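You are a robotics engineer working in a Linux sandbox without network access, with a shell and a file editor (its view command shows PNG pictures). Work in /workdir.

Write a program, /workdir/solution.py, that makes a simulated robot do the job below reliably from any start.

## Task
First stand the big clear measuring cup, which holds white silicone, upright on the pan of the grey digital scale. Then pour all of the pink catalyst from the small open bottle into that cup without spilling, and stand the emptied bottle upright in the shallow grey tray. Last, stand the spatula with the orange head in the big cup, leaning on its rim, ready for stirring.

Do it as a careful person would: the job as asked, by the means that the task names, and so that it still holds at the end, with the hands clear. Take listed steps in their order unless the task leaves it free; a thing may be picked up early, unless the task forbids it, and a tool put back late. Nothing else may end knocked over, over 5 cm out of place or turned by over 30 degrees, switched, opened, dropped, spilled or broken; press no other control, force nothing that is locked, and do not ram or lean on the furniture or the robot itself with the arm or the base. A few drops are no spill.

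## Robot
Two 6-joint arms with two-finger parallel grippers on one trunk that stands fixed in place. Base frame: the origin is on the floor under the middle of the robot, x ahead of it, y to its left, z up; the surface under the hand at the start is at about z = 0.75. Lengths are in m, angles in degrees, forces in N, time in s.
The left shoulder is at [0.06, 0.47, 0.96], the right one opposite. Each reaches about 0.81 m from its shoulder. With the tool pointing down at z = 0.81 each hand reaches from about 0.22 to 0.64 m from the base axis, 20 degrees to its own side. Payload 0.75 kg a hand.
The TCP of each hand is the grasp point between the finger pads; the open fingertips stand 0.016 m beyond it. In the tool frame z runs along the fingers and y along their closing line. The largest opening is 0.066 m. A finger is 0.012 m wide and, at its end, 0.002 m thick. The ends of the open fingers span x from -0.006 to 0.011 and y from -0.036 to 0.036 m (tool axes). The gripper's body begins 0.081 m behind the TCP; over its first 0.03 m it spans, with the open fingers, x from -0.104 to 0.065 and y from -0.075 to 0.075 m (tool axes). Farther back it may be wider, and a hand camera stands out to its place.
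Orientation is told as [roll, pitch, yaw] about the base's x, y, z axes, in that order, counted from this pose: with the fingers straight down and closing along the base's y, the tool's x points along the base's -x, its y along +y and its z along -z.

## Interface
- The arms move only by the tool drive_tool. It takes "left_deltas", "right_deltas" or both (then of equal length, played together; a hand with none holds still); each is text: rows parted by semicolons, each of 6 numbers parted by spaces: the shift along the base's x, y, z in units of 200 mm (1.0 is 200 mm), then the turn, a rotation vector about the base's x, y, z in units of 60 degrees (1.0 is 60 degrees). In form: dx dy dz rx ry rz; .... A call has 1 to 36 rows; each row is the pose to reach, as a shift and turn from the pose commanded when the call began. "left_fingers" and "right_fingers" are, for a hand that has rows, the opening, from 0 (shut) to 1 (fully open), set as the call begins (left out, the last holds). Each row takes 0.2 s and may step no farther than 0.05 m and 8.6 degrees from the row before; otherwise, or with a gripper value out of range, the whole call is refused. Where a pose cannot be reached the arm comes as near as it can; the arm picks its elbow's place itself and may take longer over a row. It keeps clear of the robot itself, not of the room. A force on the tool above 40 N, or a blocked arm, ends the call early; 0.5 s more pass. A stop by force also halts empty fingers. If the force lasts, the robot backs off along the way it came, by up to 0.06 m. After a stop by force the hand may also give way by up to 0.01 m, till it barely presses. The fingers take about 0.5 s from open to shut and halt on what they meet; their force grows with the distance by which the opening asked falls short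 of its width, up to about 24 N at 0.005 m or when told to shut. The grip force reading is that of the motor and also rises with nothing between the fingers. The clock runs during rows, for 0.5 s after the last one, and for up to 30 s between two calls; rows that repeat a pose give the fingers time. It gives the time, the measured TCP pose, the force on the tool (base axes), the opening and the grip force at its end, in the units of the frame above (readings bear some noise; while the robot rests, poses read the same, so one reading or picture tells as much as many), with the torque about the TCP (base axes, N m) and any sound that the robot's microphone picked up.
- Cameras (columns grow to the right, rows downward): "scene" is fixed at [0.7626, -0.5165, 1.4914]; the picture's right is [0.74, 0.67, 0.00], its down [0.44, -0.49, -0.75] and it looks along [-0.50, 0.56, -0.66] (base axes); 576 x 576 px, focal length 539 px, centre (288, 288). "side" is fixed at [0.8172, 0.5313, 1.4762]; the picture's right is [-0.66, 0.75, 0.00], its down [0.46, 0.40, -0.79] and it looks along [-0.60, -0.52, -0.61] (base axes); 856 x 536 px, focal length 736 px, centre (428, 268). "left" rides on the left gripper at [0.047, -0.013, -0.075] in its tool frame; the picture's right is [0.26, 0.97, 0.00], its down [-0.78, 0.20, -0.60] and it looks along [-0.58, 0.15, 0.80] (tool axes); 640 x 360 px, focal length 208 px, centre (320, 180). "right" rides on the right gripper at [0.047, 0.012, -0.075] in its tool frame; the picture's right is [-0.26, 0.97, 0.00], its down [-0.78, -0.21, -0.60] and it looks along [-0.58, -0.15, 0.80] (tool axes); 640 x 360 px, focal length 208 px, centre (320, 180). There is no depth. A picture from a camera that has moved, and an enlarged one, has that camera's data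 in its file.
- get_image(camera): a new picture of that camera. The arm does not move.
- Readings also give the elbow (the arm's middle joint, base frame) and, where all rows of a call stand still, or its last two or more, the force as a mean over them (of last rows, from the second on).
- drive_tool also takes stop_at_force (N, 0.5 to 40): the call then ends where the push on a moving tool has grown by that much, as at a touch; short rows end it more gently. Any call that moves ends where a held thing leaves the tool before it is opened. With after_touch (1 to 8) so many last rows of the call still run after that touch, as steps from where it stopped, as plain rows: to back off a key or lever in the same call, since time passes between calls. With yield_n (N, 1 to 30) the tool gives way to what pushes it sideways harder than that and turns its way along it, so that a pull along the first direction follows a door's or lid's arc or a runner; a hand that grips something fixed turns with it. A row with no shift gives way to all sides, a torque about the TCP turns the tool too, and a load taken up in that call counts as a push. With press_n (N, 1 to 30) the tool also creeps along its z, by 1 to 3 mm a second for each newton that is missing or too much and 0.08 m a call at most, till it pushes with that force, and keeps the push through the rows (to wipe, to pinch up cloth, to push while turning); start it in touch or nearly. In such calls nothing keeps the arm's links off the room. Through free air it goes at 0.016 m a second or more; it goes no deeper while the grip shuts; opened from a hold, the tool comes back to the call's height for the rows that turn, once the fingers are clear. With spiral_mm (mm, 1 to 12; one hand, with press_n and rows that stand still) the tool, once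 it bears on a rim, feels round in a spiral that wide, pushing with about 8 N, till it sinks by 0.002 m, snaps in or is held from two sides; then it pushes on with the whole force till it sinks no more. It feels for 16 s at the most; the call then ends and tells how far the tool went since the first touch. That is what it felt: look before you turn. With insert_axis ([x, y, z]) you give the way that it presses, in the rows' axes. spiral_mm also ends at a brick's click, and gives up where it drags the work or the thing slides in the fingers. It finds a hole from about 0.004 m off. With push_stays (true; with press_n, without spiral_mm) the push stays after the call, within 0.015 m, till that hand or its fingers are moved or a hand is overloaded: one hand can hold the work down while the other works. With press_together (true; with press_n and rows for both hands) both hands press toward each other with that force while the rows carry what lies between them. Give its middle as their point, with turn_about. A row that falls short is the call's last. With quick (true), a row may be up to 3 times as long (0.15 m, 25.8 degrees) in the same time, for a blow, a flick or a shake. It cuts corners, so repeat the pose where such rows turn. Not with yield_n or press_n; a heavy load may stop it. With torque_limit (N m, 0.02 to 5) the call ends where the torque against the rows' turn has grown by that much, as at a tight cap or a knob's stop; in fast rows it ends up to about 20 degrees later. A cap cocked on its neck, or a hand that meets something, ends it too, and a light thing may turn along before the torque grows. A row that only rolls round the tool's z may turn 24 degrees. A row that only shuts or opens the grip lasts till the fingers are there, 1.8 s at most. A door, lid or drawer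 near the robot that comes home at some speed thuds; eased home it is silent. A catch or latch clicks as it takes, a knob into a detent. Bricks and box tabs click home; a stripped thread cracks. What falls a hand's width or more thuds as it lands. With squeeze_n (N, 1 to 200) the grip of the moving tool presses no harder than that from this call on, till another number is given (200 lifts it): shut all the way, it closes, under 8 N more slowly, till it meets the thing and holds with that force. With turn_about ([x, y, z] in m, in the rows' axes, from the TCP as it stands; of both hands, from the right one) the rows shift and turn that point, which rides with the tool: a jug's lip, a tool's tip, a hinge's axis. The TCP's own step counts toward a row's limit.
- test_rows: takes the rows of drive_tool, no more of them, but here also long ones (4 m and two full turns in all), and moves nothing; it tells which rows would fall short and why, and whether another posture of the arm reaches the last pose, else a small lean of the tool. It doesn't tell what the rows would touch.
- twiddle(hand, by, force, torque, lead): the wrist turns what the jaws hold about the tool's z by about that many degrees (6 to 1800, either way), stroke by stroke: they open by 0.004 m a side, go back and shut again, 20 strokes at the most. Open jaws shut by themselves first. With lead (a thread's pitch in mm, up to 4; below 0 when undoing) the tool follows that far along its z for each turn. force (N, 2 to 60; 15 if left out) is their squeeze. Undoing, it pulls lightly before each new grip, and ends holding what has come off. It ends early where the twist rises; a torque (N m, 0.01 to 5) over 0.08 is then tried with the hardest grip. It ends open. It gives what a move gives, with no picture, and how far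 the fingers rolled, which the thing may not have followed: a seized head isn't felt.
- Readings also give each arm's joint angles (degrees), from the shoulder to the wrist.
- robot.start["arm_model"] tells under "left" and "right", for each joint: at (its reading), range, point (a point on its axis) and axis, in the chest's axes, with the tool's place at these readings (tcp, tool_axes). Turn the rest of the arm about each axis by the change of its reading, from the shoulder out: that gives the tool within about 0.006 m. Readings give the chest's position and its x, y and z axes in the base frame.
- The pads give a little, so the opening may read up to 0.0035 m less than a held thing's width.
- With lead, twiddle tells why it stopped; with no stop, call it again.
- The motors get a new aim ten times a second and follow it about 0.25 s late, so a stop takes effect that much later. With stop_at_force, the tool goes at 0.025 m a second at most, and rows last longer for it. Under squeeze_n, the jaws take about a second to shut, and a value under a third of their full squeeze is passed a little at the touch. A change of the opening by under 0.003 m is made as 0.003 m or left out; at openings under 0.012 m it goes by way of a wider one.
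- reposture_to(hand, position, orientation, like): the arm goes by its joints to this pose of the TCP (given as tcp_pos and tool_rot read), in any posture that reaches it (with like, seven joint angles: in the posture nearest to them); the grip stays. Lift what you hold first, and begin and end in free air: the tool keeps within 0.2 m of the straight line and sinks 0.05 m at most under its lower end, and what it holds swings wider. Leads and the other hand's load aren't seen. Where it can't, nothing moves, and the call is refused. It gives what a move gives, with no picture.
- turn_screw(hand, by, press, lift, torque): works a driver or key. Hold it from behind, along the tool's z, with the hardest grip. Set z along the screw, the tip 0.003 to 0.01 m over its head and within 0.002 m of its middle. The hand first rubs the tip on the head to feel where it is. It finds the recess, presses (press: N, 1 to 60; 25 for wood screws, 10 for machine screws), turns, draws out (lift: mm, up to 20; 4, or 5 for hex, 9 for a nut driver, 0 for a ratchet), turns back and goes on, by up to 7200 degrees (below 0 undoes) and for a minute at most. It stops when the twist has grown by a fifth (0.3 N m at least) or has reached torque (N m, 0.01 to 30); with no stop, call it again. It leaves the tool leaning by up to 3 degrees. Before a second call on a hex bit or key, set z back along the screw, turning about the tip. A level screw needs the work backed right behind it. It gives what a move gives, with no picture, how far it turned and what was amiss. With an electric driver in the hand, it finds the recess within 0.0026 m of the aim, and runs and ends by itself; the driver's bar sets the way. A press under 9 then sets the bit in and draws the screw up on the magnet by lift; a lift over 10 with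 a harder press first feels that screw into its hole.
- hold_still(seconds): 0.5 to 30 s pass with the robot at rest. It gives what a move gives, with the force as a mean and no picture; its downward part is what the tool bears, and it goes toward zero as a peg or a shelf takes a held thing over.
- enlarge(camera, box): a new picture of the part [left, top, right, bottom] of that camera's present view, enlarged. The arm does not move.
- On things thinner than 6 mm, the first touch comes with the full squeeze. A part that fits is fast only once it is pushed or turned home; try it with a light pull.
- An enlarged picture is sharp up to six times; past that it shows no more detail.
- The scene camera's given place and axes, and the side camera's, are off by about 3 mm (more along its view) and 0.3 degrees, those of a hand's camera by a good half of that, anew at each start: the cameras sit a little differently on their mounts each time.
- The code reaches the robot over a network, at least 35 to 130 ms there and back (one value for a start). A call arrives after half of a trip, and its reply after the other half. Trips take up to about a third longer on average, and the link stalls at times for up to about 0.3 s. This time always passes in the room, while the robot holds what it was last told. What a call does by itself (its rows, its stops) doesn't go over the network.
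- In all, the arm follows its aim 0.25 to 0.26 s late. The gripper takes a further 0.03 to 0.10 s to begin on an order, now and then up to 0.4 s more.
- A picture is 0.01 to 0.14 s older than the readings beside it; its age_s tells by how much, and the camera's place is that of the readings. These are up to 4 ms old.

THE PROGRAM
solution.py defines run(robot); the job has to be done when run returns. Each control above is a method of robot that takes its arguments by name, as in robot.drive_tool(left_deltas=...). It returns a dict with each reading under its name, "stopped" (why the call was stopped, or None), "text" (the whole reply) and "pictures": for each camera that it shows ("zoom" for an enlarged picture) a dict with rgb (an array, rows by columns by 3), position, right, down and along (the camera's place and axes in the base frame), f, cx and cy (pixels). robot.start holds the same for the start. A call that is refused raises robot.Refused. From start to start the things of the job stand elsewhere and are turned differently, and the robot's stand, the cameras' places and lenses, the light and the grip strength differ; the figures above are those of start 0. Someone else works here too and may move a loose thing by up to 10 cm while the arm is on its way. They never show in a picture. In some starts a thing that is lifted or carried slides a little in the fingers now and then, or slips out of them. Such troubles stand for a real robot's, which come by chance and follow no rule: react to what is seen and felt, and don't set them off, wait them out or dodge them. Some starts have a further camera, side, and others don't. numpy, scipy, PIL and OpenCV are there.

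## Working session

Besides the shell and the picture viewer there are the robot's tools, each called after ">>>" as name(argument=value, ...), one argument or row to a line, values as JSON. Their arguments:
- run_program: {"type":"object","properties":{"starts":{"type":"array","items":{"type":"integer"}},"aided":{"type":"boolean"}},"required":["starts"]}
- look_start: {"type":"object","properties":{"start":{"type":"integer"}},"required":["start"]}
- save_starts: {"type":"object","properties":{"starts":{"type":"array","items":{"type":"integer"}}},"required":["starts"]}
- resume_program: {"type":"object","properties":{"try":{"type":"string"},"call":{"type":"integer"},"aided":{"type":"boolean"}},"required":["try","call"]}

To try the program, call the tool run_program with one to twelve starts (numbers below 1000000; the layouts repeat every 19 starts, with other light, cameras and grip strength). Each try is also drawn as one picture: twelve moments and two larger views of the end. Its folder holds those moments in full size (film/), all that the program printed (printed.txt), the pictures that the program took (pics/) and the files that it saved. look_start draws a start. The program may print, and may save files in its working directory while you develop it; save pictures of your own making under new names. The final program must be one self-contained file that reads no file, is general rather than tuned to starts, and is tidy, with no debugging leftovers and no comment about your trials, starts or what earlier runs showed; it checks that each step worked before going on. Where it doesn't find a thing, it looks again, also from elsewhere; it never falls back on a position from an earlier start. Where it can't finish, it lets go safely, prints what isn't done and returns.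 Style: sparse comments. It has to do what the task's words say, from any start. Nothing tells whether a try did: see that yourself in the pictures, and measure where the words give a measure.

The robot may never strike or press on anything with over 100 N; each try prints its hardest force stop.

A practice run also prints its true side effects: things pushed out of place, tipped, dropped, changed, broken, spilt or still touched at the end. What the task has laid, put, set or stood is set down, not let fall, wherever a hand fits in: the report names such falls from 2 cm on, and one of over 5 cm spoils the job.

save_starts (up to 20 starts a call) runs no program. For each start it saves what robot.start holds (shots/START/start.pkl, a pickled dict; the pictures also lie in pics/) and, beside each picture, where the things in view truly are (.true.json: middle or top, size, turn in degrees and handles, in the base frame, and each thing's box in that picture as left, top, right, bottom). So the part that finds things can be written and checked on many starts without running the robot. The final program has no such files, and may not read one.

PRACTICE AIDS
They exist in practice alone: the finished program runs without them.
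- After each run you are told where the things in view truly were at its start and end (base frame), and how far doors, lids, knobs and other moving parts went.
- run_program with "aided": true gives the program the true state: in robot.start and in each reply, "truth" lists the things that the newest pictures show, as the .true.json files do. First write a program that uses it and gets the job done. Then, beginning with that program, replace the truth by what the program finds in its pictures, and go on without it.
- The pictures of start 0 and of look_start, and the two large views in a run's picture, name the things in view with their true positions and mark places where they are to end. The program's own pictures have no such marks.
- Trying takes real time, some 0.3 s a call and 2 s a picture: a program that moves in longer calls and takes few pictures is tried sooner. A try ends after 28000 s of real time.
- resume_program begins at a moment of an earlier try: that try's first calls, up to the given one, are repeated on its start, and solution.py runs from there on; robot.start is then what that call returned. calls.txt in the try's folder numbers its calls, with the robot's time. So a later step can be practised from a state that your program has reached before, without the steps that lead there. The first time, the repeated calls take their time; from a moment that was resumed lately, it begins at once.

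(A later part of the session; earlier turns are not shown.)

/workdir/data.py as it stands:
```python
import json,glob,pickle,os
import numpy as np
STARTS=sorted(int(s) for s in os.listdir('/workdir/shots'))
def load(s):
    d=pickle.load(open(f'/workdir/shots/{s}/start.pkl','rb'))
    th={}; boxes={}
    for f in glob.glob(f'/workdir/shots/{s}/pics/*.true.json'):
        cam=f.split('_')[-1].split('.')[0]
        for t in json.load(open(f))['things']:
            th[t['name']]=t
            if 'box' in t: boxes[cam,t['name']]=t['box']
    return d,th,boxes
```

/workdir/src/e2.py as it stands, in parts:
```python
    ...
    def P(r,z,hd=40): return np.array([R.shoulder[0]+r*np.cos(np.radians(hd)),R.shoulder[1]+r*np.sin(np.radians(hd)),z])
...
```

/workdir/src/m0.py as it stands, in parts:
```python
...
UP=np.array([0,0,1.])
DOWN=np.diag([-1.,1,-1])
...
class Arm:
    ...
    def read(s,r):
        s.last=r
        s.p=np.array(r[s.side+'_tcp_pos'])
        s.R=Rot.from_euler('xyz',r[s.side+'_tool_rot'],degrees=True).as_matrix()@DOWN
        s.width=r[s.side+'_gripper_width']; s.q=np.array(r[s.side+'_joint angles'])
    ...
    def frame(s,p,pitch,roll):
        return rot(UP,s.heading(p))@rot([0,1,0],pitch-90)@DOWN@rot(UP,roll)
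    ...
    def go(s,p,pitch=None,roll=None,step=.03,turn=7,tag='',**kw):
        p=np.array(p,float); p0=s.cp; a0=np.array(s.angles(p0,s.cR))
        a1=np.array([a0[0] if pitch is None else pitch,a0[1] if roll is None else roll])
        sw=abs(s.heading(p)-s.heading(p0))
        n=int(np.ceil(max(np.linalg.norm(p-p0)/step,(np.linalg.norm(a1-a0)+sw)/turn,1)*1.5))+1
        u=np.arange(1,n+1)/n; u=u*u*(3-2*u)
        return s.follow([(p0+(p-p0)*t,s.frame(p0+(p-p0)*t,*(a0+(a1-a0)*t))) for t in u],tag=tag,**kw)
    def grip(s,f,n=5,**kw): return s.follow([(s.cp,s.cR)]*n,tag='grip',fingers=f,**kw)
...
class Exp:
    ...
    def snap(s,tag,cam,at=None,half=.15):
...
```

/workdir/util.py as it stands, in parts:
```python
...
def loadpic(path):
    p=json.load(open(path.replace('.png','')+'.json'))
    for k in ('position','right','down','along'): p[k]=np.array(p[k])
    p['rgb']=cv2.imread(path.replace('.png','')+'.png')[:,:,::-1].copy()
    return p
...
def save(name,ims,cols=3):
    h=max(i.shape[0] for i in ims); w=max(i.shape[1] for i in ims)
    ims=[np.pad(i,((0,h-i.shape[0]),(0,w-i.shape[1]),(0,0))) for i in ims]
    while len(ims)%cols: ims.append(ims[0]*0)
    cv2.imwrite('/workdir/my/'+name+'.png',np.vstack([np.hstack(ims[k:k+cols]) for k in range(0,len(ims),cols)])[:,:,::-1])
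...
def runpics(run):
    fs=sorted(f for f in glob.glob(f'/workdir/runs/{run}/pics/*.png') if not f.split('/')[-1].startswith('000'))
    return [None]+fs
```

```bash
cd /workdir; cat > src/a_head.py <<'E'
"""Cup onto the scale, catalyst into the cup, bottle into the tray, spatula into the cup."""
from collections import namedtuple

import cv2
import numpy as np
from scipy import ndimage
from scipy.spatial.transform import Rotation

X, Y, Z = np.eye(3)
FINGERS_DOWN = np.diag([-1.0, 1.0, -1.0])
TABLE = 0.75

CUP_HEIGHT, CUP_RIM, CUP_FOOT, SILICONE = 0.122, 0.0475, 0.037, 0.046
BOTTLE_HEIGHT, BOTTLE_RADIUS, MOUTH_RADIUS = 0.108, 0.0225, 0.009
PAN_HEIGHT, TRAY_HEIGHT, TRAY_FLOOR = 0.025, 0.022, 0.003
SPATULA_LENGTH, HEAD_LENGTH = 0.22, 0.08

Pose = namedtuple("Pose", "p R")


class Trouble(Exception):
    """The job cannot be carried on."""


def turn(axis, degrees):
    return Rotation.from_rotvec(np.radians(degrees) * np.asarray(axis, float)).as_matrix()


def unit(v):
    return v / np.linalg.norm(v)


def flat(v):
    return np.array([v[0], v[1], 0.0])


def bearing(v):
    return np.degrees(np.arctan2(v[1], v[0]))


def wrap(degrees):
    return (degrees + 180) % 360 - 180


def angle_between(a, b):
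    return np.degrees(np.arccos(np.clip(unit(a) @ unit(b), -1, 1)))


E
cat > src/b_vision.py <<'E'
# ---------------------------------------------------------------- shapes

PINK, ORANGE, TEAL, CREAM, SLATE, HIDDEN = range(6)


class Sketch:
    """Edges and colour probes of a thing, in its own frame (origin under its middle)."""

    def __init__(self):
        self.edges, self.probes = [], []

    def curve(self, points, weight):
        points = np.asarray(points, float)
        steps = np.diff(points, axis=0)
        steps /= np.linalg.norm(steps, axis=1, keepdims=True)
        share = np.full(len(steps), weight / len(steps))
        self.edges.append(np.c_[(points[1:] + points[:-1]) / 2, steps, share])

    def line(self, start, end, weight, count=8):
        self.curve(np.linspace(start, end, count + 1), weight)

    def arc(self, radius, z, weight, half=180, count=48):
        self.curve(ring(radius, z, np.linspace(-half, half, count + 1)), weight)

    def rectangle(self, x, length, width, corner, z, weight):
        points = []
        for k, (sx, sy) in enumerate([(1, 1), (-1, 1), (-1, -1), (1, -1)]):
            middle = [x + sx * (length / 2 - corner), sy * (width / 2 - corner), 0]
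            points += list(middle + ring(corner, z, 90 * k + np.array([0, 30, 60, 90])))
        points = np.array(points + points[:1])
        along = np.r_[0, np.cumsum(np.linalg.norm(np.diff(points, axis=0), axis=1))]
        even = np.linspace(0, along[-1], 65)
        self.curve(np.array([np.interp(even, along, c) for c in points.T]).T, weight)

    def colour(self, layer, points, weight):
        points = np.asarray(points, float)
        self.probes.append(np.c_[points, np.tile([layer, weight / len(points)], (len(points), 1))])

    def done(self):
        self.edges = np.vstack(self.edges).astype(np.float32)
        self.probes = np.vstack(self.probes).astype(np.float32)
        return self


def ring(radius, z, degrees=np.arange(0, 360, 45)):
    a = np.radians(degrees)
    return np.c_[radius * np.cos(a), radius * np.sin(a), np.full(len(a), z)]


def patch(xs, ys, z):
    return [(x, y, z) for x in xs for y in ys]


def cup_radius(z):
    return CUP_FOOT + 0.0085 * z / CUP_HEIGHT


def outline_angle(radius, distance):
    return np.degrees(np.arccos(min(radius / max(distance, 1e-6), 1)))


def cup_sketch(distance):
    """Round things are sketched as seen from their +x side, this far from their axis."""
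    s = Sketch()
    s.arc(CUP_RIM, CUP_HEIGHT - 0.0015, 0.45)
    s.arc(cup_radius(SILICONE) - 0.0005, SILICONE, 0.3, count=36)
    if distance > 0.15:
        half = outline_angle(CUP_FOOT, distance)
        s.arc(CUP_FOOT, 0, 0.13, half - 10, 14)
        for side in (-half, half):
            s.line(*(ring(cup_radius(z), z, [side])[0] for z in (0.005, 0.1)), 0.06)
    s.colour(CREAM, np.r_[ring(0.012, SILICONE), ring(0.028, SILICONE)], 0.3)
    s.colour(CREAM, ring(0.06, SILICONE, [60, 90, 120, -60, -90, -120]), -0.3)
    return s.done()


def bottle_sketch(distance):
    s = Sketch()
    half = outline_angle(BOTTLE_RADIUS, distance)
    s.arc(BOTTLE_RADIUS - 0.0005, 0.0005, 0.25, half - 10, 16)
    s.arc(0.0125, 0.092, 0.2, count=20)
    for side in (-half, half):
        s.line(*(ring(BOTTLE_RADIUS, z, [side])[0] for z in (0.004, 0.07)), 0.225, 14)
        s.line(*(ring(MOUTH_RADIUS, z, [side])[0] for z in (0.095, 0.107)), 0.05, 4)
    s.colour(PINK, patch([0], [-0.014, 0, 0.014], 0.05) + patch([0.018], [-0.01, 0.01], 0.005)
             + patch([0], [-0.014, 0, 0.014], 0.035), 0.6)
    s.colour(PINK, patch([0], [-0.036, 0.036], 0.05) + patch([0], [-0.036, 0.036], 0.02)
             + patch([0.04], [-0.012, 0.012], 0), -0.6)
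    return s.done()


def scale_sketch(_):
    """The origin is under the middle of the pan; the keys lie toward -x."""
    s = Sketch()
    s.rectangle(0, 0.137, 0.14, 0.02, PAN_HEIGHT, 0.6)
    s.rectangle(-0.022, 0.185, 0.145, 0.022, 0.02, 0.3)
    for y in (-0.047, 0.047):
        s.curve(ring(0.008, 0.022, np.linspace(0, 360, 9)) + [-0.091, y, 0], 0.05)
    s.colour(SLATE, patch([-0.055, 0, 0.055], [-0.055, 0, 0.055], PAN_HEIGHT), 0.5)
    s.colour(SLATE, patch([-0.09, 0.11], [-0.02, 0.02], 0.02) + patch([0], [-0.11, 0.11], 0.02), -0.5)
    return s.done()


def tray_sketch(_):
    s = Sketch()
    s.rectangle(0, 0.178, 0.108, 0.009, TRAY_HEIGHT, 1.0)
    floor = patch([-0.06, 0, 0.06], [-0.025, 0.025], TRAY_FLOOR)
    s.colour(SLATE, floor, -0.3)
    return s.done()


def spatula_sketch(_):
    """The head lies toward +x."""
    s = Sketch()
    tip, neck, z = SPATULA_LENGTH / 2, SPATULA_LENGTH / 2 - HEAD_LENGTH, 0.005
    for side in (-1, 1):
        s.line([-tip, side * 0.0075, z], [neck, side * 0.0075, z], 0.22, 16)
        s.line([neck, side * 0.007, z], [neck + 0.02, side * 0.017, z], 0.06, 3)
        s.line([neck + 0.02, side * 0.017, z], [tip, side * 0.017, z], 0.12, 8)
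    s.line([tip, -0.013, z], [tip, 0.013, z], 0.12, 5)
    s.line([-tip, -0.005, z], [-tip, 0.005, z], 0.04, 2)
    s.line([neck, -0.005, z], [neck, 0.005, z], 0.04, 2)
    s.colour(ORANGE, patch(np.linspace(neck + 0.02, tip - 0.006, 5), [-0.009, 0.009], z), 0.5)
    s.colour(TEAL, patch(np.linspace(0.006 - tip, neck - 0.006, 10), [0], z), 0.5)
    return s.done()


Thing = namedtuple("Thing", "name sketch turns size height enough")
CUP = Thing("cup", cup_sketch, 0, 0.09, CUP_HEIGHT, 0.4)
BOTTLE = Thing("bottle", bottle_sketch, 0, 0.075, BOTTLE_HEIGHT, 0.4)
SCALE = Thing("scale", scale_sketch, 360, 0.15, PAN_HEIGHT, 0.4)
TRAY = Thing("tray", tray_sketch, 180, 0.125, TRAY_HEIGHT, 0.4)
SPATULA = Thing("spatula", spatula_sketch, 360, 0.135, 0.008, 0.4)


# ---------------------------------------------------------------- pictures

def ramp(x, low, high):
    return np.clip((x - low) / (high - low), 0, 1)


class View:
    """A picture turned into maps of edge direction and colour, with its camera."""

    def __init__(self, picture):
        self.eye = np.array(picture["position"], float)
        self.axes = np.array([picture[k] for k in ("right", "down", "along")], float)
        self.f, self.centre = picture["f"], np.array([picture["cx"], picture["cy"]])
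        self.rgb = np.asarray(picture["rgb"])
        self.size = np.array(self.rgb.shape[1::-1])
        lab = cv2.GaussianBlur(self.white_balanced_lab(), (0, 0), 0.7)
        self.colours = self.colour_maps(lab)
        self.edges = self.edge_maps(lab) * (1 - self.colours[..., HIDDEN, None])
        self.blurred = {}

    def white_balanced_lab(self):
        rgb = self.rgb.astype(np.float32) / 255
        top, low = rgb.max(2), rgb.min(2)
        pale = (top - low < 0.2 * top) & (top < 0.99) & (top > 0.35)
        if pale.sum() > 100:
            pale &= top >= np.percentile(top[pale], 40)
            rgb = np.clip(0.8 * rgb / np.median(rgb[pale], axis=0), 0, 1)
        return cv2.cvtColor(rgb.astype(np.float32), cv2.COLOR_RGB2Lab)

    @staticmethod
    def colour_maps(lab):
        light, a, b = np.moveaxis(lab, 2, 0)
        chroma, hue = np.hypot(a, b), np.degrees(np.arctan2(b, a))

        def near(middle, width):
            return ramp(np.abs(wrap(hue - middle)), width + 8, width)

        dark = ((light < 36) & (chroma < 8)).astype(np.uint8)
        dark = cv2.morphologyEx(dark, cv2.MORPH_OPEN, np.ones((7, 7), np.uint8))
        return np.dstack([
            near(30, 11) * ramp(chroma, 6, 16),
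            near(57, 7) * ramp(chroma, 22, 34),
            near(-150, 14) * ramp(chroma, 4, 10),
            near(92, 30) * ramp(b, 1.5, 5) * ramp(chroma, 16, 12) * ramp(light, 55, 65),
            near(-98, 22) * ramp(chroma, 2.5, 5) * ramp(chroma, 16, 12) * ramp(light, 76, 68),
            cv2.dilate(dark, np.ones((7, 7), np.uint8)),
        ]).astype(np.float32)

    @staticmethod
    def edge_maps(lab):
        """Twice the edge's direction as a vector, whose length saturates above the grain."""
        gx = cv2.Sobel(lab, cv2.CV_32F, 1, 0, scale=0.125)
        gy = cv2.Sobel(lab, cv2.CV_32F, 0, 1, scale=0.125)
        xx, yy, xy = (gx * gx).sum(2), (gy * gy).sum(2), (gx * gy).sum(2)
        grain = max(5 * np.percentile(xx + yy, 35), 0.3)
        return np.dstack([xx - yy, 2 * xy]) / (xx + yy + grain)[..., None]

    def project(self, points):
        q = (points - self.eye) @ self.axes.T
        return self.centre + self.f * q[..., :2] / np.maximum(q[..., 2:], 1e-3)

    def pixels(self, metres, point):
        return metres * self.f / max((point - self.eye) @ self.axes[2], 0.03)

    def sample(self, blur, points):
        """Edge and colour maps at points given in the camera's axes."""
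        blur = round(2 ** (round(2 * np.log2(max(blur, 0.7))) / 2), 1)
        if blur not in self.blurred:
            self.blurred[blur] = cv2.GaussianBlur(np.dstack([self.edges, self.colours]), (0, 0), blur)
        depth = np.maximum(points[..., 2], 1e-3)
        u, v = (np.float32(self.centre[k] - 0.5 + self.f * points[..., k] / depth) for k in (0, 1))
        return cv2.remap(self.blurred[blur], u, v, cv2.INTER_LINEAR)

    def match(self, thing, ps, Rs, blur, sketch):
        """How well the thing fits the picture in each of these poses."""
        if not thing.turns:
            local = np.einsum("kji,kj->ki", Rs, self.eye - ps)
            Rs = Rs @ Rotation.from_euler("z", np.arctan2(local[:, 1:2], local[:, :1])).as_matrix()
        M = np.float32(self.axes @ Rs).transpose(0, 2, 1)
        origin = np.float32((ps - self.eye) @ self.axes.T)[:, None]
        points, along = sketch.edges[:, :3] @ M + origin, sketch.edges[:, 3:6] @ M
        du, dv = (along[..., k] * points[..., 2] - points[..., k] * along[..., 2] for k in (0, 1))
        maps = self.sample(blur, points)
        fit = (maps[..., 0] * (dv * dv - du * du) - maps[..., 1] * 2 * du * dv) / (du * du + dv * dv + 1e-12)
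        maps = self.sample(blur, sketch.probes[:, :3] @ M + origin)
        colours = maps[:, np.arange(len(sketch.probes)), 2 + sketch.probes[:, 3].astype(int)]
        return fit @ sketch.edges[:, 6] * max(blur / 2, 1) ** 0.5 + colours @ sketch.probes[:, 4]

    def sketch(self, thing, pose):
        return thing.sketch(np.linalg.norm((pose.R.T @ (self.eye - pose.p))[:2]))

    def share_seen(self, thing, pose):
        edges = self.sketch(thing, pose).edges
        uv = self.project(pose.p + edges[:, :3] @ pose.R.T).astype(int)
        inside = np.all((uv >= 0) & (uv < self.size), axis=1)
        clear = 1 - self.colours[uv[inside, 1], uv[inside, 0], HIDDEN]
        return clear @ edges[inside, 6] / edges[:, 6].sum()

    def search(self, thing, z, keep=4):
        """The likeliest poses of the thing anywhere on the table."""
        step = 0.012 if thing.turns else 0.006
        xs, ys = np.meshgrid(np.arange(0.18, 0.76, step), np.arange(-0.66, 0.66, step))
        ps = np.c_[xs.ravel(), ys.ravel(), np.full(xs.size, z)]
        middle = np.array([0.45, 0, z])
        sketch, blur = thing.sketch(0.5), self.pixels(0.45 * step, middle)
        turns = [turn(Z, yaw) for yaw in np.arange(0, max(thing.turns, 1), 10)]
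        scores = np.array([self.match(thing, ps, np.tile(R, (len(ps), 1, 1)), blur, sketch) for R in turns])
        best = scores.max(0).reshape(xs.shape)
        peaks = np.flatnonzero(best == ndimage.maximum_filter(best, int(0.05 / step)))
        peaks = peaks[np.argsort(-best.ravel()[peaks])[:keep]]
        return [Pose(ps[k], turns[scores[:, k].argmax()]) for k in peaks]

    def fit(self, thing, guess, shift, twist, pivot=None, tries=300):
        """The best pose near the guess, and its score.

        shift (m) and twist (degrees) say how far off it may be along and about each base axis.
        """
        rng = np.random.default_rng(0)
        spread = np.r_[np.ones(3) * shift, np.radians(np.ones(3) * twist)]
        pivot = guess.p if pivot is None else pivot
        sketch = self.sketch(thing, guess)
        middle = guess.p + guess.R[:, 2] * thing.height / 2
        reach = spread[:3].max() + spread[3:].max() * max(np.linalg.norm(middle - pivot), 0.05)
        blurs = np.geomspace(np.clip(self.pixels(0.4 * reach, middle), 1.5, 11), 1, 12)

        def poses(samples):
            turns = Rotation.from_rotvec(samples[:, 3:] * spread[3:]).as_matrix()
            return pivot + turns @ (guess.p - pivot) + samples[:, :3] * spread[:3], turns @ guess.R

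        mean, root = np.zeros(6), np.eye(6)
        for k, blur in enumerate([*blurs, 1, 1, 1]):
            samples = mean + rng.standard_normal((tries * (4 if k == 0 else 1), 6)) @ root.T
            scores = self.match(thing, *poses(samples), blur, sketch) - 0.004 * (samples ** 2).sum(1)
            elite = samples[np.argsort(-scores)[:tries // 10]]
            mean = elite.mean(0)
            root = np.linalg.cholesky(1.2 * np.cov(elite.T) + 0.15 * root @ root.T + 1e-7 * np.eye(6))
        ps, Rs = poses(mean[None])
        return Pose(ps[0], Rs[0]), self.match(thing, ps, Rs, 1, sketch)[0]

    def fit_on_table(self, thing, guess, shift=0.007):
        return self.fit(thing, guess, [shift, shift, 0], [0, 0, 5 if thing.turns else 0], tries=120)


E
cat > vt.py <<'E'
import sys,time
exec(open('/workdir/src/a_head.py').read()); exec(open('/workdir/src/b_vision.py').read())
import util
from data import *
NAMES={'cup':'big measuring cup','bottle':'catalyst bottle','scale':'digital scale','tray':'drying tray','spatula':'mixing spatula'}
def true_pose(thing,th):
    t=th[NAMES[thing.name]]
    R=turn(Z,t['yaw']+(90 if thing is SCALE else 0))
    p=np.array([*t['centre'][:2],t['foot_top_z'][0]])
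    if thing is SCALE: p=p+R@[.022,0,0]
    return Pose(p,R)
def draw(view,thing,pose,im=None,col=(255,0,0),k=1):
    im=view.rgb.copy() if im is None else im
    sk=view.sketch(thing,pose); R=pose.R
    if not thing.turns: R=R@turn(Z,bearing(R.T@(view.eye-pose.p)))
    for u,v in view.project(pose.p+sk.edges[:,:3]@R.T): cv2.circle(im,(int(u*k),int(v*k)),1,col,-1)
    return im
E
cat > t_global.py <<'E'
from vt import *
from multiprocessing import Pool
cv2.setNumThreads(1)
def one(s):
    d,th,b=load(s); out=[]
    for cam in ('scene','side'):
        v=View(d['pictures'][cam])
        for thing in (CUP,BOTTLE,SCALE,TRAY,SPATULA):
            if NAMES[thing.name] not in th: continue
            t0=time.time(); T=true_pose(thing,th)
            c=[v.fit_on_table(thing,g) for g in v.search(thing,TABLE)]
            good=[(sc,p) for p,sc in c if np.linalg.norm(p.p-T.p)<.025]; bad=[(sc,p) for p,sc in c if np.linalg.norm(p.p-T.p)>=.025]
            g=max(good,key=lambda x:x[0]) if good else None; w=max(bad,key=lambda x:x[0]) if bad else (0,T)
            out.append((s,cam,thing.name,g[0] if g else 0,w[0],(g[1].p-T.p)[:2] if g else [np.nan]*2,wrap(bearing(g[1].R[:,0])-bearing(T.R[:,0])) if g else 0,v.share_seen(thing,T),w[1].p[:2],time.time()-t0))
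    return out
if __name__=='__main__':
    with Pool(2) as P: R=sum(P.map(one,STARTS),[])
    np.set_printoptions(precision=3,suppress=True,linewidth=200)
    for n in NAMES:
        r=[x for x in R if x[2]==n]
        e=np.array([x[5] for x in r])*1000
        print(n,'good',np.percentile([x[3] for x in r],[0,5,25,50,100]),'bad',np.percentile([x[4] for x in r],[50,95,100]),'err mean',np.nanmean(e,0),'|e|',np.nanpercentile(np.linalg.norm(e,axis=1),[50,90,100]),'t',np.mean([x[9] for x in r]))
        for x in r:
            if x[3]<x[4]+.08 or (n in('scale','spatula') and abs(x[6])>5): print('    ',x[0],x[1],round(x[3],2),round(x[4],2),'yaw',round(x[6]),'seen',round(x[7],2),x[8])
E
time OMP_NUM_THREADS=1 python3 t_global.py
```

```text
cup good [0.414 0.62  0.727 0.802 0.969] bad [0.299 0.468 0.58 ] err mean [ 0.126 -0.07 ] |e| [ 3.923  9.033 18.223] t 0.36020028995255293
     13 side 0.41 0.36 yaw -44 seen 0.61 [ 0.279 -0.138]
bottle good [0.    0.655 0.867 0.976 1.3  ] bad [0.425 0.72  0.89 ] err mean [-1.053 -1.291] |e| [ 5.262 10.355 24.24 ] t 0.18077805082676773
     8 scene 0.75 0.7 yaw 124 seen 1.0 [ 0.554 -0.097]
     1001 scene 0.68 0.62 yaw 103 seen 1.0 [ 0.463 -0.387]
     1004 scene 0 0.74 yaw 0 seen 1.0 [ 0.585 -0.059]
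     1014 scene 0 0.59 yaw 0 seen 1.0 [ 0.493 -0.157]
     1018 scene 0 0.85 yaw 0 seen 1.0 [ 0.486 -0.059]
     1019 side 0 0.89 yaw 0 seen 1.0 [ 0.539 -0.072]
scale good [0.944 1.042 1.135 1.192 1.328] bad [0.616 0.759 0.781] err mean [-0.859  0.645] |e| [ 3.806  9.328 12.998] t 2.087531211047337
     3 side 1.1 0.45 yaw 90 seen 0.93 [0.678 0.11 ]
     22 side 1.01 0.63 yaw 89 seen 1.0 [0.303 0.063]
     1009 scene 1.1 0.68 yaw 90 seen 0.86 [0.347 0.154]
tray good [0.    0.    0.    0.648 0.815] bad [0.521 0.768 0.816] err mean [ 8.393 -3.818] |e| [16.49 22.92 24.59] t 0.4969321206464606
     0 scene 0 0.76 yaw 0 seen 0.97 [ 0.309 -0.1  ]
     2 scene 0 0.76 yaw 0 seen 1.0 [ 0.351 -0.019]
     3 scene 0 0.79 yaw 0 seen 0.83 [ 0.317 -0.144]
     3 side 0.53 0.63 yaw -1 seen 0.72 [ 0.654 -0.169]
     7 scene 0 0.66 yaw 0 seen 1.0 [ 0.36  -0.089]
     9 scene 0 0.79 yaw 0 seen 1.0 [ 0.387 -0.04 ]
     10 scene 0 0.76 yaw 0 seen 1.0 [ 0.39 -0.18]
     11 side 0 0.7 yaw 0 seen 0.91 [ 0.321 -0.111]
     13 scene 0 0.68 yaw 0 seen 1.0 [ 0.349 -0.08 ]
     14 side 0 0.7 yaw 0 seen 1.0 [ 0.341 -0.103]
     16 scene 0.79 0.72 yaw 0 seen 1.0 [ 0.33  -0.047]
     17 side 0 0.73 yaw 0 seen 0.88 [ 0.323 -0.072]
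     18 side 0.55 0.5 yaw -179 seen 0.78 [0.642 0.607]
     20 scene 0 0.7 yaw 0 seen 0.95 [ 0.31 -0.11]
     21 scene 0 0.75 yaw 0 seen 0.84 [ 0.33  -0.029]
     22 scene 0 0.76 yaw 0 seen 1.0 [ 0.309 -0.157]
     23 scene 0 0.61 yaw 0 seen 1.0 [ 0.326 -0.05 ]
     23 side 0.58 0.52 yaw -3 seen 0.91 [0.621 0.638]
     24 side 0 0.56 yaw 0 seen 0.83 [ 0.385 -0.125]
     29 side 0 0.81 yaw 0 seen 1.0 [ 0.387 -0.184]
     30 side 0 0.82 yaw 0 seen 0.92 [ 0.318 -0.106]
     31 side 0 0.75 yaw 0 seen 1.0 [ 0.403 -0.12 ]
     32 scene 0 0.65 yaw 0 seen 0.89 [ 0.329 -0.117]
     33 side 0 0.66 yaw 0 seen 0.86 [ 0.347 -0.096]
     34 scene 0.78 0.72 yaw -180 seen 1.0 [ 0.301 -0.132]
     35 side 0.61 0.53 yaw 0 seen 0.89 [0.646 0.611]
     36 scene 0 0.71 yaw 0 seen 0.75 [ 0.324 -0.07 ]
     38 side 0 0.75 yaw 0 seen 0.97 [ 0.317 -0.102]
     1002 scene 0 0.69 yaw 0 seen 0.84 [ 0.35 -0.1 ]
     1003 side 0.74 0.68 yaw -180 seen 1.0 [ 0.302 -0.13 ]
     1008 scene 0 0.76 yaw 0 seen 0.98 [ 0.313 -0.1  ]
     1008 side 0 0.8 yaw 0 seen 1.0 [ 0.294 -0.113]
     1009 scene 0.67 0.59 yaw -2 seen 0.75 [0.562 0.669]
     1010 side 0.56 0.48 yaw 0 seen 0.81 [0.52  0.529]
     1011 scene 0 0.71 yaw 0 seen 0.95 [ 0.343 -0.04 ]
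     1014 scene 0 0.66 yaw 0 seen 1.0 [ 0.34  -0.138]
     1014 side 0.72 0.65 yaw -180 seen 1.0 [ 0.733 -0.13 ]
     1015 scene 0 0.68 yaw 0 seen 0.88 [ 0.426 -0.159]
     1016 scene 0 0.61 yaw 0 seen 1.0 [ 0.385 -0.044]
     1018 scene 0 0.81 yaw 0 seen 0.89 [ 0.318 -0.113]
     1019 scene 0 0.7 yaw 0 seen 1.0 [ 0.403 -0.118]
spatula good [1.169 1.654 1.819 1.869 1.938] bad [0.906 0.997 1.19 ] err mean [-0.858 -0.203] |e| [ 4.018  8.286 23.374] t 1.0159076310820498
real	4m29.486s
user	7m15.896s
sys	0m7.327s
```

```bash
cd /workdir; cat >> src/m0.py <<'E'
def euler(R): return [float(v) for v in Rot.from_matrix(R@DOWN.T).as_euler('xyz',degrees=True)]
def _jump(s,p,pitch,roll):
    p=np.array(p,float); M=s.frame(p,pitch,roll)
    r=s.robot.reposture_to(hand=s.side,position=[float(v) for v in p],orientation=euler(M),like=[float(v) for v in s.q])
    s.read(r); s.cp,s.cR=p,M; print('jump',s.side,r['t'],s.p,s.q,r['stopped'])
def _to(s,p,pitch=None,roll=None,n=3,tol=.002,tag='',**kw):
    p=np.array(p,float)
    s.go(p,pitch,roll,tag=tag,**kw)
    for k in range(n):
        e=p-s.p
        if np.abs(e).max()<tol: break
        s.go(s.cp+e,tag=tag+'+')
Arm.jump=_jump; Arm.to=_to
E
cat > src/e3.py <<'E'
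def run(robot):
    E=Exp(robot); L,R=E.L,E.R
    try:
        cup=np.array(E.tr['big measuring cup']['centre']); pan=np.array(E.tr['scale pan']['top'])
        R.jump([.30,-.40,1.1],90,0); L.jump([.3,.4,1.1],90,0)
        def at(c,z):
            h=unit([*(c-L.shoulder)[:2],0]); return np.array([*(c-h*.0445)[:2],z])
        L.go(at(cup,1.0),90,90,tag='high'); E.snap('cup high','left')
        L.to(at(cup,.91),85,90,tag='hover',fingers=.6); E.snap('cup hover','left')
        L.to(at(cup,.842),step=.01,tag='down'); E.snap('cup down','left')
        L.grip(0,n=8); E.snap('cup gripped','left')
        L.go(at(cup,.905),step=.01,tag='lift'); E.snap('cup lift','left')
        L.to(at(pan,.895),step=.02,tag='carry'); E.snap('cup carry','left')
        for z in (.012,.005,.005,.005,.005,.005):
            L.go(L.cp-UP*z,step=.005,tag='lower'); E.snap('cup lower','left')
        L.grip(.6); E.snap('cup open','left')
        L.go(L.cp+UP*.1,step=.015,tag='up'); E.snap('cup up','left')
        L.go([.3,.45,1.1],90,0,tag='park'); E.snap('end','scene')
        b=np.array(E.tr['catalyst bottle']['centre']); h=unit([*(b-R.shoulder)[:2],0])
        g=np.array([b[0],b[1],.812])
        R.go(g-h*.08+UP*.15,28,0,tag='high'); E.snap('bottle high','right')
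        R.to(g-h*.07+UP*.02,28,0,tag='pre'); E.snap('bottle pre','right')
        R.to(g-h*.035+UP*.005,step=.01,tag='near'); E.snap('bottle near','right')
        R.to(g+h*.003,step=.01,tag='at'); E.snap('bottle at','right'); E.snap('at','scene',R.p,.1); E.snap('at','side',R.p,.1)
        R.grip(0,n=8); E.snap('bottle grip','right')
        R.go(g+UP*.13,step=.015,tag='lift'); E.snap('bottle lift','right'); E.snap('lift','scene',R.p,.15)
    finally: E.done()
E
cat src/m0.py src/e3.py > solution.py
cat > lastlog.sh <<'E'
d=${1:-$(ls -d /workdir/runs/* | tail -1)}; cut -c1-${2:-230} $d/printed.txt | sed 's/big measuring //; s/catalyst //; s/mixing //; s/None {}//'
E
```

```text
(no output)
```

>>> run_program(
  starts=[0],
  aided=true,
)

```text
start 0: the program ran to its end; ended at 72 s after 57 calls; force stops 0; side effects: catalyst bottle is still touched; picture: runs/007_start0/film.png
truly, at the start (base frame, m): big measuring cup middle [0.358, 0.287, 0.811], turned -55.0 degrees; scale pan top [0.392, 0.1, 0.775], turned -88.0 degrees; catalyst bottle middle [0.46, -0.197, 0.804], turned -126.0 degrees; drying tray middle [0.29, -0.08, 0.761], turned -90.0 degrees; mixing spatula middle [0.366, -0.273, 0.754], turned 175.0 degrees; scale tare key middle [0.301, 0.053, 0.772], slid to -0.0 (shut 0.0, open 0.002); scale power key middle [0.301, 0.147, 0.772], slid to -0.0 (shut 0.0, open 0.002); digital scale middle [0.37, 0.1, 0.762], turned -90.0 degrees; silicone can cap middle [0.61, -0.236, 0.92], turned -82.0 degrees
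truly, at the end (base frame, m): big measuring cup middle [0.397, 0.099, 0.836], turned -67.0 degrees; scale pan top [0.392, 0.1, 0.775], turned -88.0 degrees; catalyst bottle middle [0.452, -0.194, 0.917], turned -120.0 degrees; drying tray middle [0.29, -0.08, 0.761], turned -90.0 degrees; mixing spatula middle [0.366, -0.273, 0.754], turned 175.0 degrees; silicone can cap middle [0.61, -0.236, 0.92], turned -82.0 degrees; can of silicone middle [0.615, -0.268, 0.843], turned -82.0 degrees; catalyst bottle cap middle [0.58, -0.14, 0.757], turned -90.0 degrees; small measuring cup middle [0.58, -0.425, 0.788], turned -70.0 degrees; scale tare key middle [0.301, 0.053, 0.772], slid to -0.0 (shut 0.0, open 0.002); wooden mixing stick middle [0.701, -0.399, 0.827], turned 102.0 degrees; digital scale middle [0.37, 0.1, 0.762], turned -90.0 degrees; stick pot middle [0.71, -0.425, 0.793], turned -90.0 degrees; wooden mixing stick middle [0.736, -0.415, 0.827], turned 18.0 degrees; scale power key middle [0.301, 0.147, 0.772], slid to -0.0 (shut 0.0, open 0.002); used stick with cured rubber on it middle [0.4, -0.6, 0.751], turned -78.0 degrees
truly, parts that move: scale tare key slides from 0 (shut) to 2 (open) mm: -0 at the start, -0 to -0 on the way, -0 at the end; scale power key slides from 0 (shut) to 2 (open) mm: -0 at the start, -0 to -0 on the way, -0 at the end
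0.0 q [ 34.3  27.2   0.  136.1   0.2 -42.9   0. ] None {}
near+ right t 59.7 p [ 0.4312 -0.2165  0.8172] err [ -5.9  -5.3 -17.7] [-1.3  2.  -0.4] F [-2.0, -2.4, -11.2] w 0.066 0.2 q [ 34.4  26.    0.  136.1   0.3 -41.7   0. ] None {}
PIC 18 bottle near right [('big measuring cup', [0.397, 0.099, 0.836], 0), ('catalyst bottle', [0.46, -0.197, 0.804], 0), ('mixing spatula', [0.366, -0.273, 0.754], 0)]
at right t 61.8 p [ 0.4581 -0.1977  0.8074] err [-4.4 -2.4 -4.6] [-0.3  0.6 -0.1] F [-8.7, -5.6, 6.2] w 0.066 0.1 q [ 3.450e+01  3.110e+01  0.000e+00  1.292e+02  3.000e-01 -4.160e+01
 -1.000e-01] None {}
at+ right t 63.0 p [ 0.4618 -0.1948  0.8082] err [-5.1 -1.9 -8.4] [-0.6  1.  -0.1] F [-7.1, -4.9, 0.3] w 0.066 0.0 q [ 34.5  31.2   0.  128.    0.3 -39.9   0. ] None {}
at+ right t 64.2 p [ 0.462  -0.1957  0.8066] err [ -5.5  -2.3 -13.8] [-1.   1.4  0.1] F [-5.7, -2.3, -4.5] w 0.066 0.1 q [ 34.3  31.2   0.  127.9   0.  -39.3   0. ] None {}
at+ right t 65.4 p [ 0.4616 -0.1963  0.8063] err [ -6.4  -3.3 -19.5] [-1.4  2.   0.2] F [-1.1, 0.9, -12.7] w 0.066 0.0 q [ 3.420e+01  3.080e+01  0.000e+00  1.279e+02 -1.000e-01 -3.820e+01
  0.000e+00] None {}
PIC 19 bottle at right [('big measuring cup', [0.397, 0.099, 0.836], 0), ('catalyst bottle', [0.461, -0.193, 0.804], 0), ('mixing spatula', [0.366, -0.273, 0.754], 0)]
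PIC 20 at scene [('big measuring cup', [0.397, 0.099, 0.836], 0), ('catalyst bottle', [0.461, -0.193, 0.804], 0), ('mixing spatula', [0.366, -0.273, 0.754], 0)]
PIC 21 at side [('big measuring cup', [0.397, 0.099, 0.836], 0), ('catalyst bottle', [0.461, -0.193, 0.804], 0), ('mixing spatula', [0.366, -0.273, 0.754], 0)]
grip right t 68.3 p [ 0.4621 -0.1958  0.8075] err [ -5.9  -2.8 -18.3] [-1.2  2.   0.2] F [0.0, 0.1, -2.9] w 0.0432 24.1 q [ 34.2  30.7   0.  127.8  -0.4 -38.2   0.2] None {}
PIC 22 bottle grip right [('big measuring cup', [0.397, 0.099, 0.836], 0), ('catalyst bottle', [0.456, -0.187, 0.805], 0), ('mixing spatula', [0.366, -0.273, 0.754], 0)]
lift right t 71.5 p [ 0.4561 -0.2012  0.9198] err [ -3.9  -4.2 -22.2] [-1.5  2.3 -0.1] F [1.0, -0.8, -11.4] w 0.0432 24.3 q [ 34.1   9.4   0.  129.   -0.3 -17.6   0.3] None {}
PIC 23 bottle lift right [('big measuring cup', [0.397, 0.099, 0.836], 0), ('catalyst bottle', [0.452, -0.194, 0.917], 1), ('mixing spatula', [0.366, -0.273, 0.754], 0)]
PIC 24 lift scene [('big measuring cup', [0.397, 0.099, 0.836], 0), ('catalyst bottle', [0.452, -0.194, 0.917], 1), ('mixing spatula', [0.366, -0.273, 0.754], 0)]
```

```bash
cd /workdir; bash lastlog.sh | sed "s/, ('spatula.*//" | cut -c1-200; tail -3 $(ls -d runs/* | tail -1)/calls.txt
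```

```text
jump right 1.8 [ 0.3025 -0.3984  1.0953] [ 1.650e+01 -1.880e+01  0.000e+00  1.028e+02 -1.000e-01  9.760e+01
  2.000e-01] None
jump left 3.3 [0.3026 0.398  1.0956] [ 1.660e+01 -1.890e+01  0.000e+00  1.028e+02 -1.000e-01  9.740e+01
  3.000e-01] None
high left t 8.8 p [0.3208 0.3115 1.0002] err [0.7 1.2 0.2] [0.  0.  0.1] F [1.0, 0.6, 6.3] w 0.066 0.0 q [ 31.3  -8.9   0.  111.5   0.   77.3 -90.2] 
PIC 1 cup high left [('cup', [0.358, 0.287, 0.811], 0), ('bottle', [0.46, -0.197, 0.804], 0)
hover left t 10.7 p [0.3201 0.3112 0.9105] err [0.  0.9 0.5] [0.1 0.  0.2] F [2.9, -0.5, 6.7] w 0.04 0.0 q [ 3.140e+01 -5.500e+00  0.000e+00  1.265e+02 -1.000e-01  5.400e+01
 -8.990e+01] 
PIC 2 cup hover left [('cup', [0.358, 0.287, 0.811], 0), ('bottle', [0.46, -0.197, 0.804], 0)
down left t 13.7 p [0.3193 0.3098 0.8424] err [-0.8 -0.5  0.4] [0.1 0.  0.3] F [3.0, -2.2, 7.2] w 0.04 0.1 q [ 31.8   3.5   0.  132.1  -0.2  39.4 -89.4] 
PIC 3 cup down left [('cup', [0.358, 0.287, 0.811], 0), ('bottle', [0.46, -0.197, 0.804], 0)
grip left t 16.2 p [0.3195 0.31   0.8417] err [-0.6 -0.3 -0.3] [ 0.1  0.  -0.3] F [-1.3, -1.2, 8.5] w 0.0037 23.6 q [ 31.7   3.6   0.  132.1  -0.2  39.3 -90. ] 
PIC 4 cup gripped left [('cup', [0.359, 0.292, 0.811], 1), ('bottle', [0.46, -0.197, 0.804], 0)
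lift left t 19.1 p [0.3149 0.3141 0.8913] err [ -5.2   3.8 -13.7] [ 1.5  2.2 -0.2] F [-1.5, -0.5, -13.0] w 0.0037 23.8 q [ 31.5  -2.8   0.  127.8  -0.2  52.7 -90.3] 
PIC 5 cup lift left [('cup', [0.351, 0.294, 0.859], 3), ('bottle', [0.46, -0.197, 0.804], 0)
carry left t 22.9 p [0.3589 0.1387 0.8859] err [-3.4  5.6 -9.1] [1.  1.1 0.3] F [-11.9, 13.6, -2.9] w 0.0037 23.7 q [ 47.9  21.4   0.   94.8   0.1  60.3 -90. ] 
carry+ left t 24.0 p [0.3632 0.1329 0.8952] err [-2.5  5.4 -8.9] [0.9 0.9 0.2] F [-11.6, 13.7, -4.7] w 0.0037 23.9 q [ 48.   21.8   0.   92.3   0.1  62.3 -90.1] 
PIC 6 cup carry left [('cup', [0.393, 0.104, 0.863], 2), ('bottle', [0.46, -0.197, 0.804], 0)
lower left t 25.7 p [0.3652 0.1296 0.8871] err [-0.5  2.1 -5. ] [0.7 0.7 0.1] F [0.4, 0.8, 2.1] w 0.0037 23.9 q [ 48.1  22.8   0.   92.2   0.   60.9 -90.1] 
PIC 7 cup lower left [('cup', [0.395, 0.101, 0.855], 1), ('bottle', [0.46, -0.197, 0.804], 0)
lower left t 27.0 p [0.3659 0.129  0.8829] err [ 0.2  1.5 -4.2] [0.5 0.6 0.1] F [3.6, -3.9, 4.4] w 0.0037 23.6 q [ 48.1  23.2   0.   92.5   0.   60.1 -90.1] 
PIC 8 cup lower left [('cup', [0.396, 0.1, 0.852], 1), ('bottle', [0.46, -0.197, 0.804], 0)
lower left t 28.3 p [0.3654 0.1292 0.8791] err [-0.3  1.7 -3. ] [0.5 0.5 0.1] F [2.8, -2.6, 3.7] w 0.0037 23.6 q [ 48.1  23.4   0.   92.9   0.   59.4 -90.1] 
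PIC 9 cup lower left [('cup', [0.396, 0.101, 0.848], 1), ('bottle', [0.46, -0.197, 0.804], 0)
lower left t 29.6 p [0.365  0.1296 0.8732] err [-0.7  2.1 -3.9] [0.5 0.6 0.1] F [3.2, -3.4, 3.6] w 0.0037 24.1 q [ 48.1  23.9   0.   93.5   0.   58.4 -90.1] 
PIC 10 cup lower left [('cup', [0.395, 0.101, 0.841], 1), ('bottle', [0.46, -0.197, 0.804], 0)
lower left t 30.8 p [0.3652 0.1293 0.8683] err [-0.5  1.8 -3.8] [0.5 0.6 0.1] F [2.8, -2.6, 4.4] w 0.0037 23.6 q [ 48.1  24.3   0.   93.7   0.   57.7 -90.1] 
PIC 11 cup lower left [('cup', [0.396, 0.101, 0.837], 1), ('bottle', [0.46, -0.197, 0.804], 0)
lower left t 32.1 p [0.366  0.1282 0.8666] err [ 0.3  0.7 -0.5] [0.2 0.3 0.1] F [2.7, -1.8, 8.4] w 0.0037 23.4 q [ 48.1  24.5   0.   93.9   0.   56.9 -90.1] 
PIC 12 cup lower left [('cup', [0.397, 0.099, 0.836], 0), ('bottle', [0.46, -0.197, 0.804], 0)
grip left t 34.0 p [0.3654 0.1284 0.8642] err [-0.3  0.9 -2.9] [0.2 0.3 0. ] F [3.3, -3.9, 5.9] w 0.0398 0.0 q [ 48.2  24.6   0.   94.3   0.   56.4 -90. ] 
PIC 13 cup open left [('cup', [0.397, 0.099, 0.836], 0), ('bottle', [0.46, -0.197, 0.804], 0)
up left t 36.9 p [0.3636 0.1301 0.9441] err [ -2.1   2.6 -23. ] [1.9 1.9 0. ] F [0.1, 2.3, -10.0] w 0.0398 0.0 q [ 48.2  19.9   0.   85.2   0.   72.6 -90. ] 
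PIC 14 cup up left [('cup', [0.397, 0.099, 0.836], 0), ('bottle', [0.46, -0.197, 0.804], 0)
park left t 43.5 p [0.3005 0.4491 1.0907] err [ 0.5 -0.9 -9.3] [ 0.2  1.9 -0.4] F [-1.8, -0.8, -9.8] w 0.0398 0.1 q [  5.  -20.7   0.  105.2   0.   97.5  -0.2] 
PIC 15 end scene [('cup', [0.397, 0.099, 0.836], 0), ('bottle', [0.46, -0.197, 0.804], 0)
high right t 48.0 p [ 0.3937 -0.2429  0.9605] err [-0.2 -0.8 -1.5] [-0.3  0.5 -0.2] F [1.7, 0.9, 7.3] w 0.066 0.1 q [ 34.3  -8.7   0.  142.9   0.3 -15.5  -0.2] 
PIC 16 bottle high right [('cup', [0.397, 0.099, 0.836], 0), ('bottle', [0.46, -0.197, 0.804], 0)
pre right t 50.3 p [ 0.3984 -0.2391  0.8278] err [-3.8 -2.6 -4.2] [-0.7  0.9 -0.1] F [-5.1, -4.9, 8.0] w 0.066 0.1 q [ 34.3  21.6   0.  145.    0.2 -47.5  -0.2] 
pre+ right t 51.5 p [ 0.4015 -0.2373  0.8278] err [-4.5 -3.5 -8.4] [-0.8  1.  -0.1] F [-5.6, -4.9, -2.5] w 0.066 0.1 q [ 34.4  21.7   0.  144.3   0.2 -46.7  -0.2] 
pre+ right t 52.7 p [ 0.4005 -0.2374  0.8255] err [ -6.1  -4.4 -14.9] [-1.3  1.8 -0. ] F [-4.3, -3.0, -10.8] w 0.066 0.0 q [ 3.440e+01  2.170e+01  0.000e+00  1.441e+02  1.000e-01 -4.560e+01
 -1.000e-01] 
pre+ right t 53.9 p [ 0.402  -0.2364  0.8311] err [ -6.3  -4.4 -15.8] [-1.3  1.9 -0. ] F [-3.9, -1.2, -13.2] w 0.066 0.0 q [ 3.430e+01  2.040e+01  0.000e+00  1.438e+02  0.000e+00 -4.390e+01
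 -1.000e-01] 
PIC 17 bottle pre right [('cup', [0.397, 0.099, 0.836], 0), ('bottle', [0.46, -0.197, 0.804], 0)
near right t 56.1 p [ 0.4273 -0.2198  0.8116] err [-3.8 -3.1 -5.4] [-0.7  0.9 -0. ] F [-6.7, -4.2, 9.2] w 0.066 0.0 q [ 3.420e+01  2.750e+01  0.000e+00  1.373e+02 -1.000e-01 -4.560e+01
 -1.000e-01] 
near+ right t 57.3 p [ 0.4296 -0.2183  0.8105] err [ -5.3  -4.6 -11.9] [-1.   1.5 -0.2] F [-4.3, -5.4, -6.1] w 0.066 0.0 q [ 3.430e+01  2.760e+01  0.000e+00  1.365e+02  1.000e-01 -4.420e+01
 -1.000e-01] 
near+ right t 58.5 p [ 0.4304 -0.2176  0.811 ] err [ -6.   -5.5 -17.9] [-1.3  2.  -0.3] F [-2.8, -4.2, -11.1] w 0.066 0.0 q [ 34.3  27.2   0.  136.1   0.2 -42.9   0. ] 
near+ right t 59.7 p [ 0.4312 -0.2165  0.8172] err [ -5.9  -5.3 -17.7] [-1.3  2.  -0.4] F [-2.0, -2.4, -11.2] w 0.066 0.2 q [ 34.4  26.    0.  136.1   0.3 -41.7   0. ] 
PIC 18 bottle near right [('cup', [0.397, 0.099, 0.836], 0), ('bottle', [0.46, -0.197, 0.804], 0)
at right t 61.8 p [ 0.4581 -0.1977  0.8074] err [-4.4 -2.4 -4.6] [-0.3  0.6 -0.1] F [-8.7, -5.6, 6.2] w 0.066 0.1 q [ 3.450e+01  3.110e+01  0.000e+00  1.292e+02  3.000e-01 -4.160e+01
 -1.000e-01] 
at+ right t 63.0 p [ 0.4618 -0.1948  0.8082] err [-5.1 -1.9 -8.4] [-0.6  1.  -0.1] F [-7.1, -4.9, 0.3] w 0.066 0.0 q [ 34.5  31.2   0.  128.    0.3 -39.9   0. ] 
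at+ right t 64.2 p [ 0.462  -0.1957  0.8066] err [ -5.5  -2.3 -13.8] [-1.   1.4  0.1] F [-5.7, -2.3, -4.5] w 0.066 0.1 q [ 34.3  31.2   0.  127.9   0.  -39.3   0. ] 
at+ right t 65.4 p [ 0.4616 -0.1963  0.8063] err [ -6.4  -3.3 -19.5] [-1.4  2.   0.2] F [-1.1, 0.9, -12.7] w 0.066 0.0 q [ 3.420e+01  3.080e+01  0.000e+00  1.279e+02 -1.000e-01 -3.820e+01
  0.000e+00] 
PIC 19 bottle at right [('cup', [0.397, 0.099, 0.836], 0), ('bottle', [0.461, -0.193, 0.804], 0)
PIC 20 at scene [('cup', [0.397, 0.099, 0.836], 0), ('bottle', [0.461, -0.193, 0.804], 0)
PIC 21 at side [('cup', [0.397, 0.099, 0.836], 0), ('bottle', [0.461, -0.193, 0.804], 0)
grip right t 68.3 p [ 0.4621 -0.1958  0.8075] err [ -5.9  -2.8 -18.3] [-1.2  2.   0.2] F [0.0, 0.1, -2.9] w 0.0432 24.1 q [ 34.2  30.7   0.  127.8  -0.4 -38.2   0.2] 
PIC 22 bottle grip right [('cup', [0.397, 0.099, 0.836], 0), ('bottle', [0.456, -0.187, 0.805], 0)
lift right t 71.5 p [ 0.4561 -0.2012  0.9198] err [ -3.9  -4.2 -22.2] [-1.5  2.3 -0.1] F [1.0, -0.8, -11.4] w 0.0432 24.3 q [ 34.1   9.4   0.  129.   -0.3 -17.6   0.3] 
PIC 23 bottle lift right [('cup', [0.397, 0.099, 0.836], 0), ('bottle', [0.452, -0.194, 0.917], 1)
PIC 24 lift scene [('cup', [0.397, 0.099, 0.836], 0), ('bottle', [0.452, -0.194, 0.917], 1)
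55 71.5 s drive_tool
56 71.6 s get_image
57 71.7 s enlarge
```

```bash
cd /workdir; cat > t_hand.py <<'E'
from vt import *
import pickle
np.set_printoptions(precision=1,suppress=True,linewidth=200)
run=sys.argv[1]; F=util.runpics(run); L=pickle.load(open(f'runs/{run}/log.pkl','rb'))
ims=[]; th={}
for e in L:
    if e[0]!='pic': continue
    _,tag,n,cam,l,r,tr=e
    for t in tr: th[t['name']]=t
    if cam not in('left','right') or (len(sys.argv)>2 and sys.argv[2] not in tag): continue
    thing={'cup':CUP,'bottle':BOTTLE,'spatula':SPATULA,'tray':TRAY}.get(tag.split()[0])
    if thing is None: continue
    v=View(util.loadpic(F[n])); tcp,R,q=l if cam=='left' else r
    T=true_pose(thing,th); t0=time.time()
    P,sc=v.fit(thing,T,.008,3,pivot=tcp)
    mid=lambda P:P.p+P.R[:,2]*thing.height/2
    print(n,tag,'score %.2f seen %.2f'%(sc,v.share_seen(thing,P)),'shift',(mid(P)-mid(T))*1000,'tilt',np.degrees(P.R[:2,2]),'in tool',R.T@(mid(P)-tcp)*1000,R.T@P.R[:,2]*57.3,'%.2fs'%(time.time()-t0))
    ims.append(draw(v,thing,P,draw(v,thing,T,col=(0,0,255))))
util.save('z',ims[-9:],3)
E
python3 t_hand.py 007_start0
```

```text
1 cup high score 0.90 seen 1.00 shift [ 5.1 17.7 11.1] tilt [-1.  -3.3] in tool [ 16.2  39.6 178.1] [ -3.4   0.9 -57.2] 0.10s
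2 cup hover score 0.79 seen 0.89 shift [0.7 9.9 7. ] tilt [-0.9 -3.1] in tool [ 7.7 32.3 95.7] [ -3.    5.7 -56.9] 0.08s
3 cup down score 0.52 seen 0.80 shift [-1.8  4.4  3.5] tilt [-1.9 -1.9] in tool [ 3.4 38.6 31.3] [ -2.5   4.2 -57.1] 0.12s
4 cup gripped score 0.51 seen 0.71 shift [-2.5  4.1  4.7] tilt [-2.5 -1.3] in tool [ 7.7 36.4 29.3] [ -2.3   3.5 -57.2] 0.12s
5 cup lift score 0.50 seen 0.71 shift [-0.7  7.1  8.9] tilt [-0.2 -3.3] in tool [ 7.5 35.9 27.8] [ -2.8   3.9 -57.1] 0.12s
6 cup carry score 0.49 seen 0.72 shift [1.8 5.7 6.1] tilt [-0.9 -1.7] in tool [ 8.  36.5 30.5] [ -1.9   4.3 -57.1] 0.11s
7 cup lower score 0.48 seen 0.72 shift [1.7 5.4 5.5] tilt [-1.9 -1.8] in tool [ 8.  36.3 30.2] [ -2.7   4.  -57.1] 0.11s
8 cup lower score 0.49 seen 0.73 shift [1.2 5.2 5.3] tilt [-2.1 -1.6] in tool [ 7.5 36.5 30.3] [ -2.7   4.  -57.1] 0.12s
9 cup lower score 0.48 seen 0.71 shift [1.  4.9 5.9] tilt [-1.3 -1.4] in tool [ 8.  36.3 30. ] [ -2.    4.5 -57.1] 0.12s
10 cup lower score 0.48 seen 0.71 shift [1.6 5.3 5.3] tilt [-1.5 -1.5] in tool [ 8.  36.3 30.7] [ -2.2   4.3 -57.1] 0.11s
11 cup lower score 0.48 seen 0.72 shift [0.6 5.1 5.3] tilt [-1.6 -1.5] in tool [ 7.9 36.2 29.8] [ -2.3   4.2 -57.1] 0.11s
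12 cup lower score 0.50 seen 0.71 shift [1.6 5.4 4.3] tilt [-1.1 -1. ] in tool [ 8.4 37.2 29.4] [ -1.6   4.8 -57.1] 0.11s
13 cup open score 0.53 seen 0.72 shift [-0.5  6.6  6.6] tilt [-1.7 -1.2] in tool [ 8.  35.8 24.6] [ -2.2   4.4 -57.1] 0.11s
14 cup up score 0.84 seen 0.91 shift [ 5.2 10.8  8.5] tilt [-2.3 -1.1] in tool [ 15.4  36.8 101.1] [ -2.5   1.6 -57.2] 0.08s
16 bottle high score 0.11 seen 0.18 shift [ 1.1 -8.  -0.9] tilt [0.5 0.3] in tool [101.3  -6.6 143. ] [-50.6   0.  -26.9] 0.16s
17 bottle pre score 0.87 seen 1.00 shift [  6.2 -16.    0. ] tilt [ 3.1 -2.3] in tool [-10.  -16.8  70.9] [-50.   -3.7 -27.8] 0.07s
18 bottle near score 0.90 seen 1.00 shift [  7.5 -13.5  -1.6] tilt [ 2.  -3.5] in tool [ -4.1 -15.4  36.3] [-49.2  -3.9 -29.1] 0.11s
19 bottle at score 0.65 seen 0.91 shift [  6.  -13.5  -1.2] tilt [-0.8 -3.9] in tool [  3.7 -11.4   0.6] [-47.9  -2.8 -31.4] 0.16s
22 bottle grip score 0.60 seen 1.00 shift [ 11.9 -10.2   1.7] tilt [-1.7 -3.1] in tool [-1.4 -4.4  3.8] [-47.8  -1.5 -31.6] 0.15s
23 bottle lift score 0.66 seen 0.84 shift [  4.2 -10.7  -0.6] tilt [-0.5 -4.3] in tool [ 3.9 -3.   0.1] [-47.7  -3.3 -31.6] 0.16s
```

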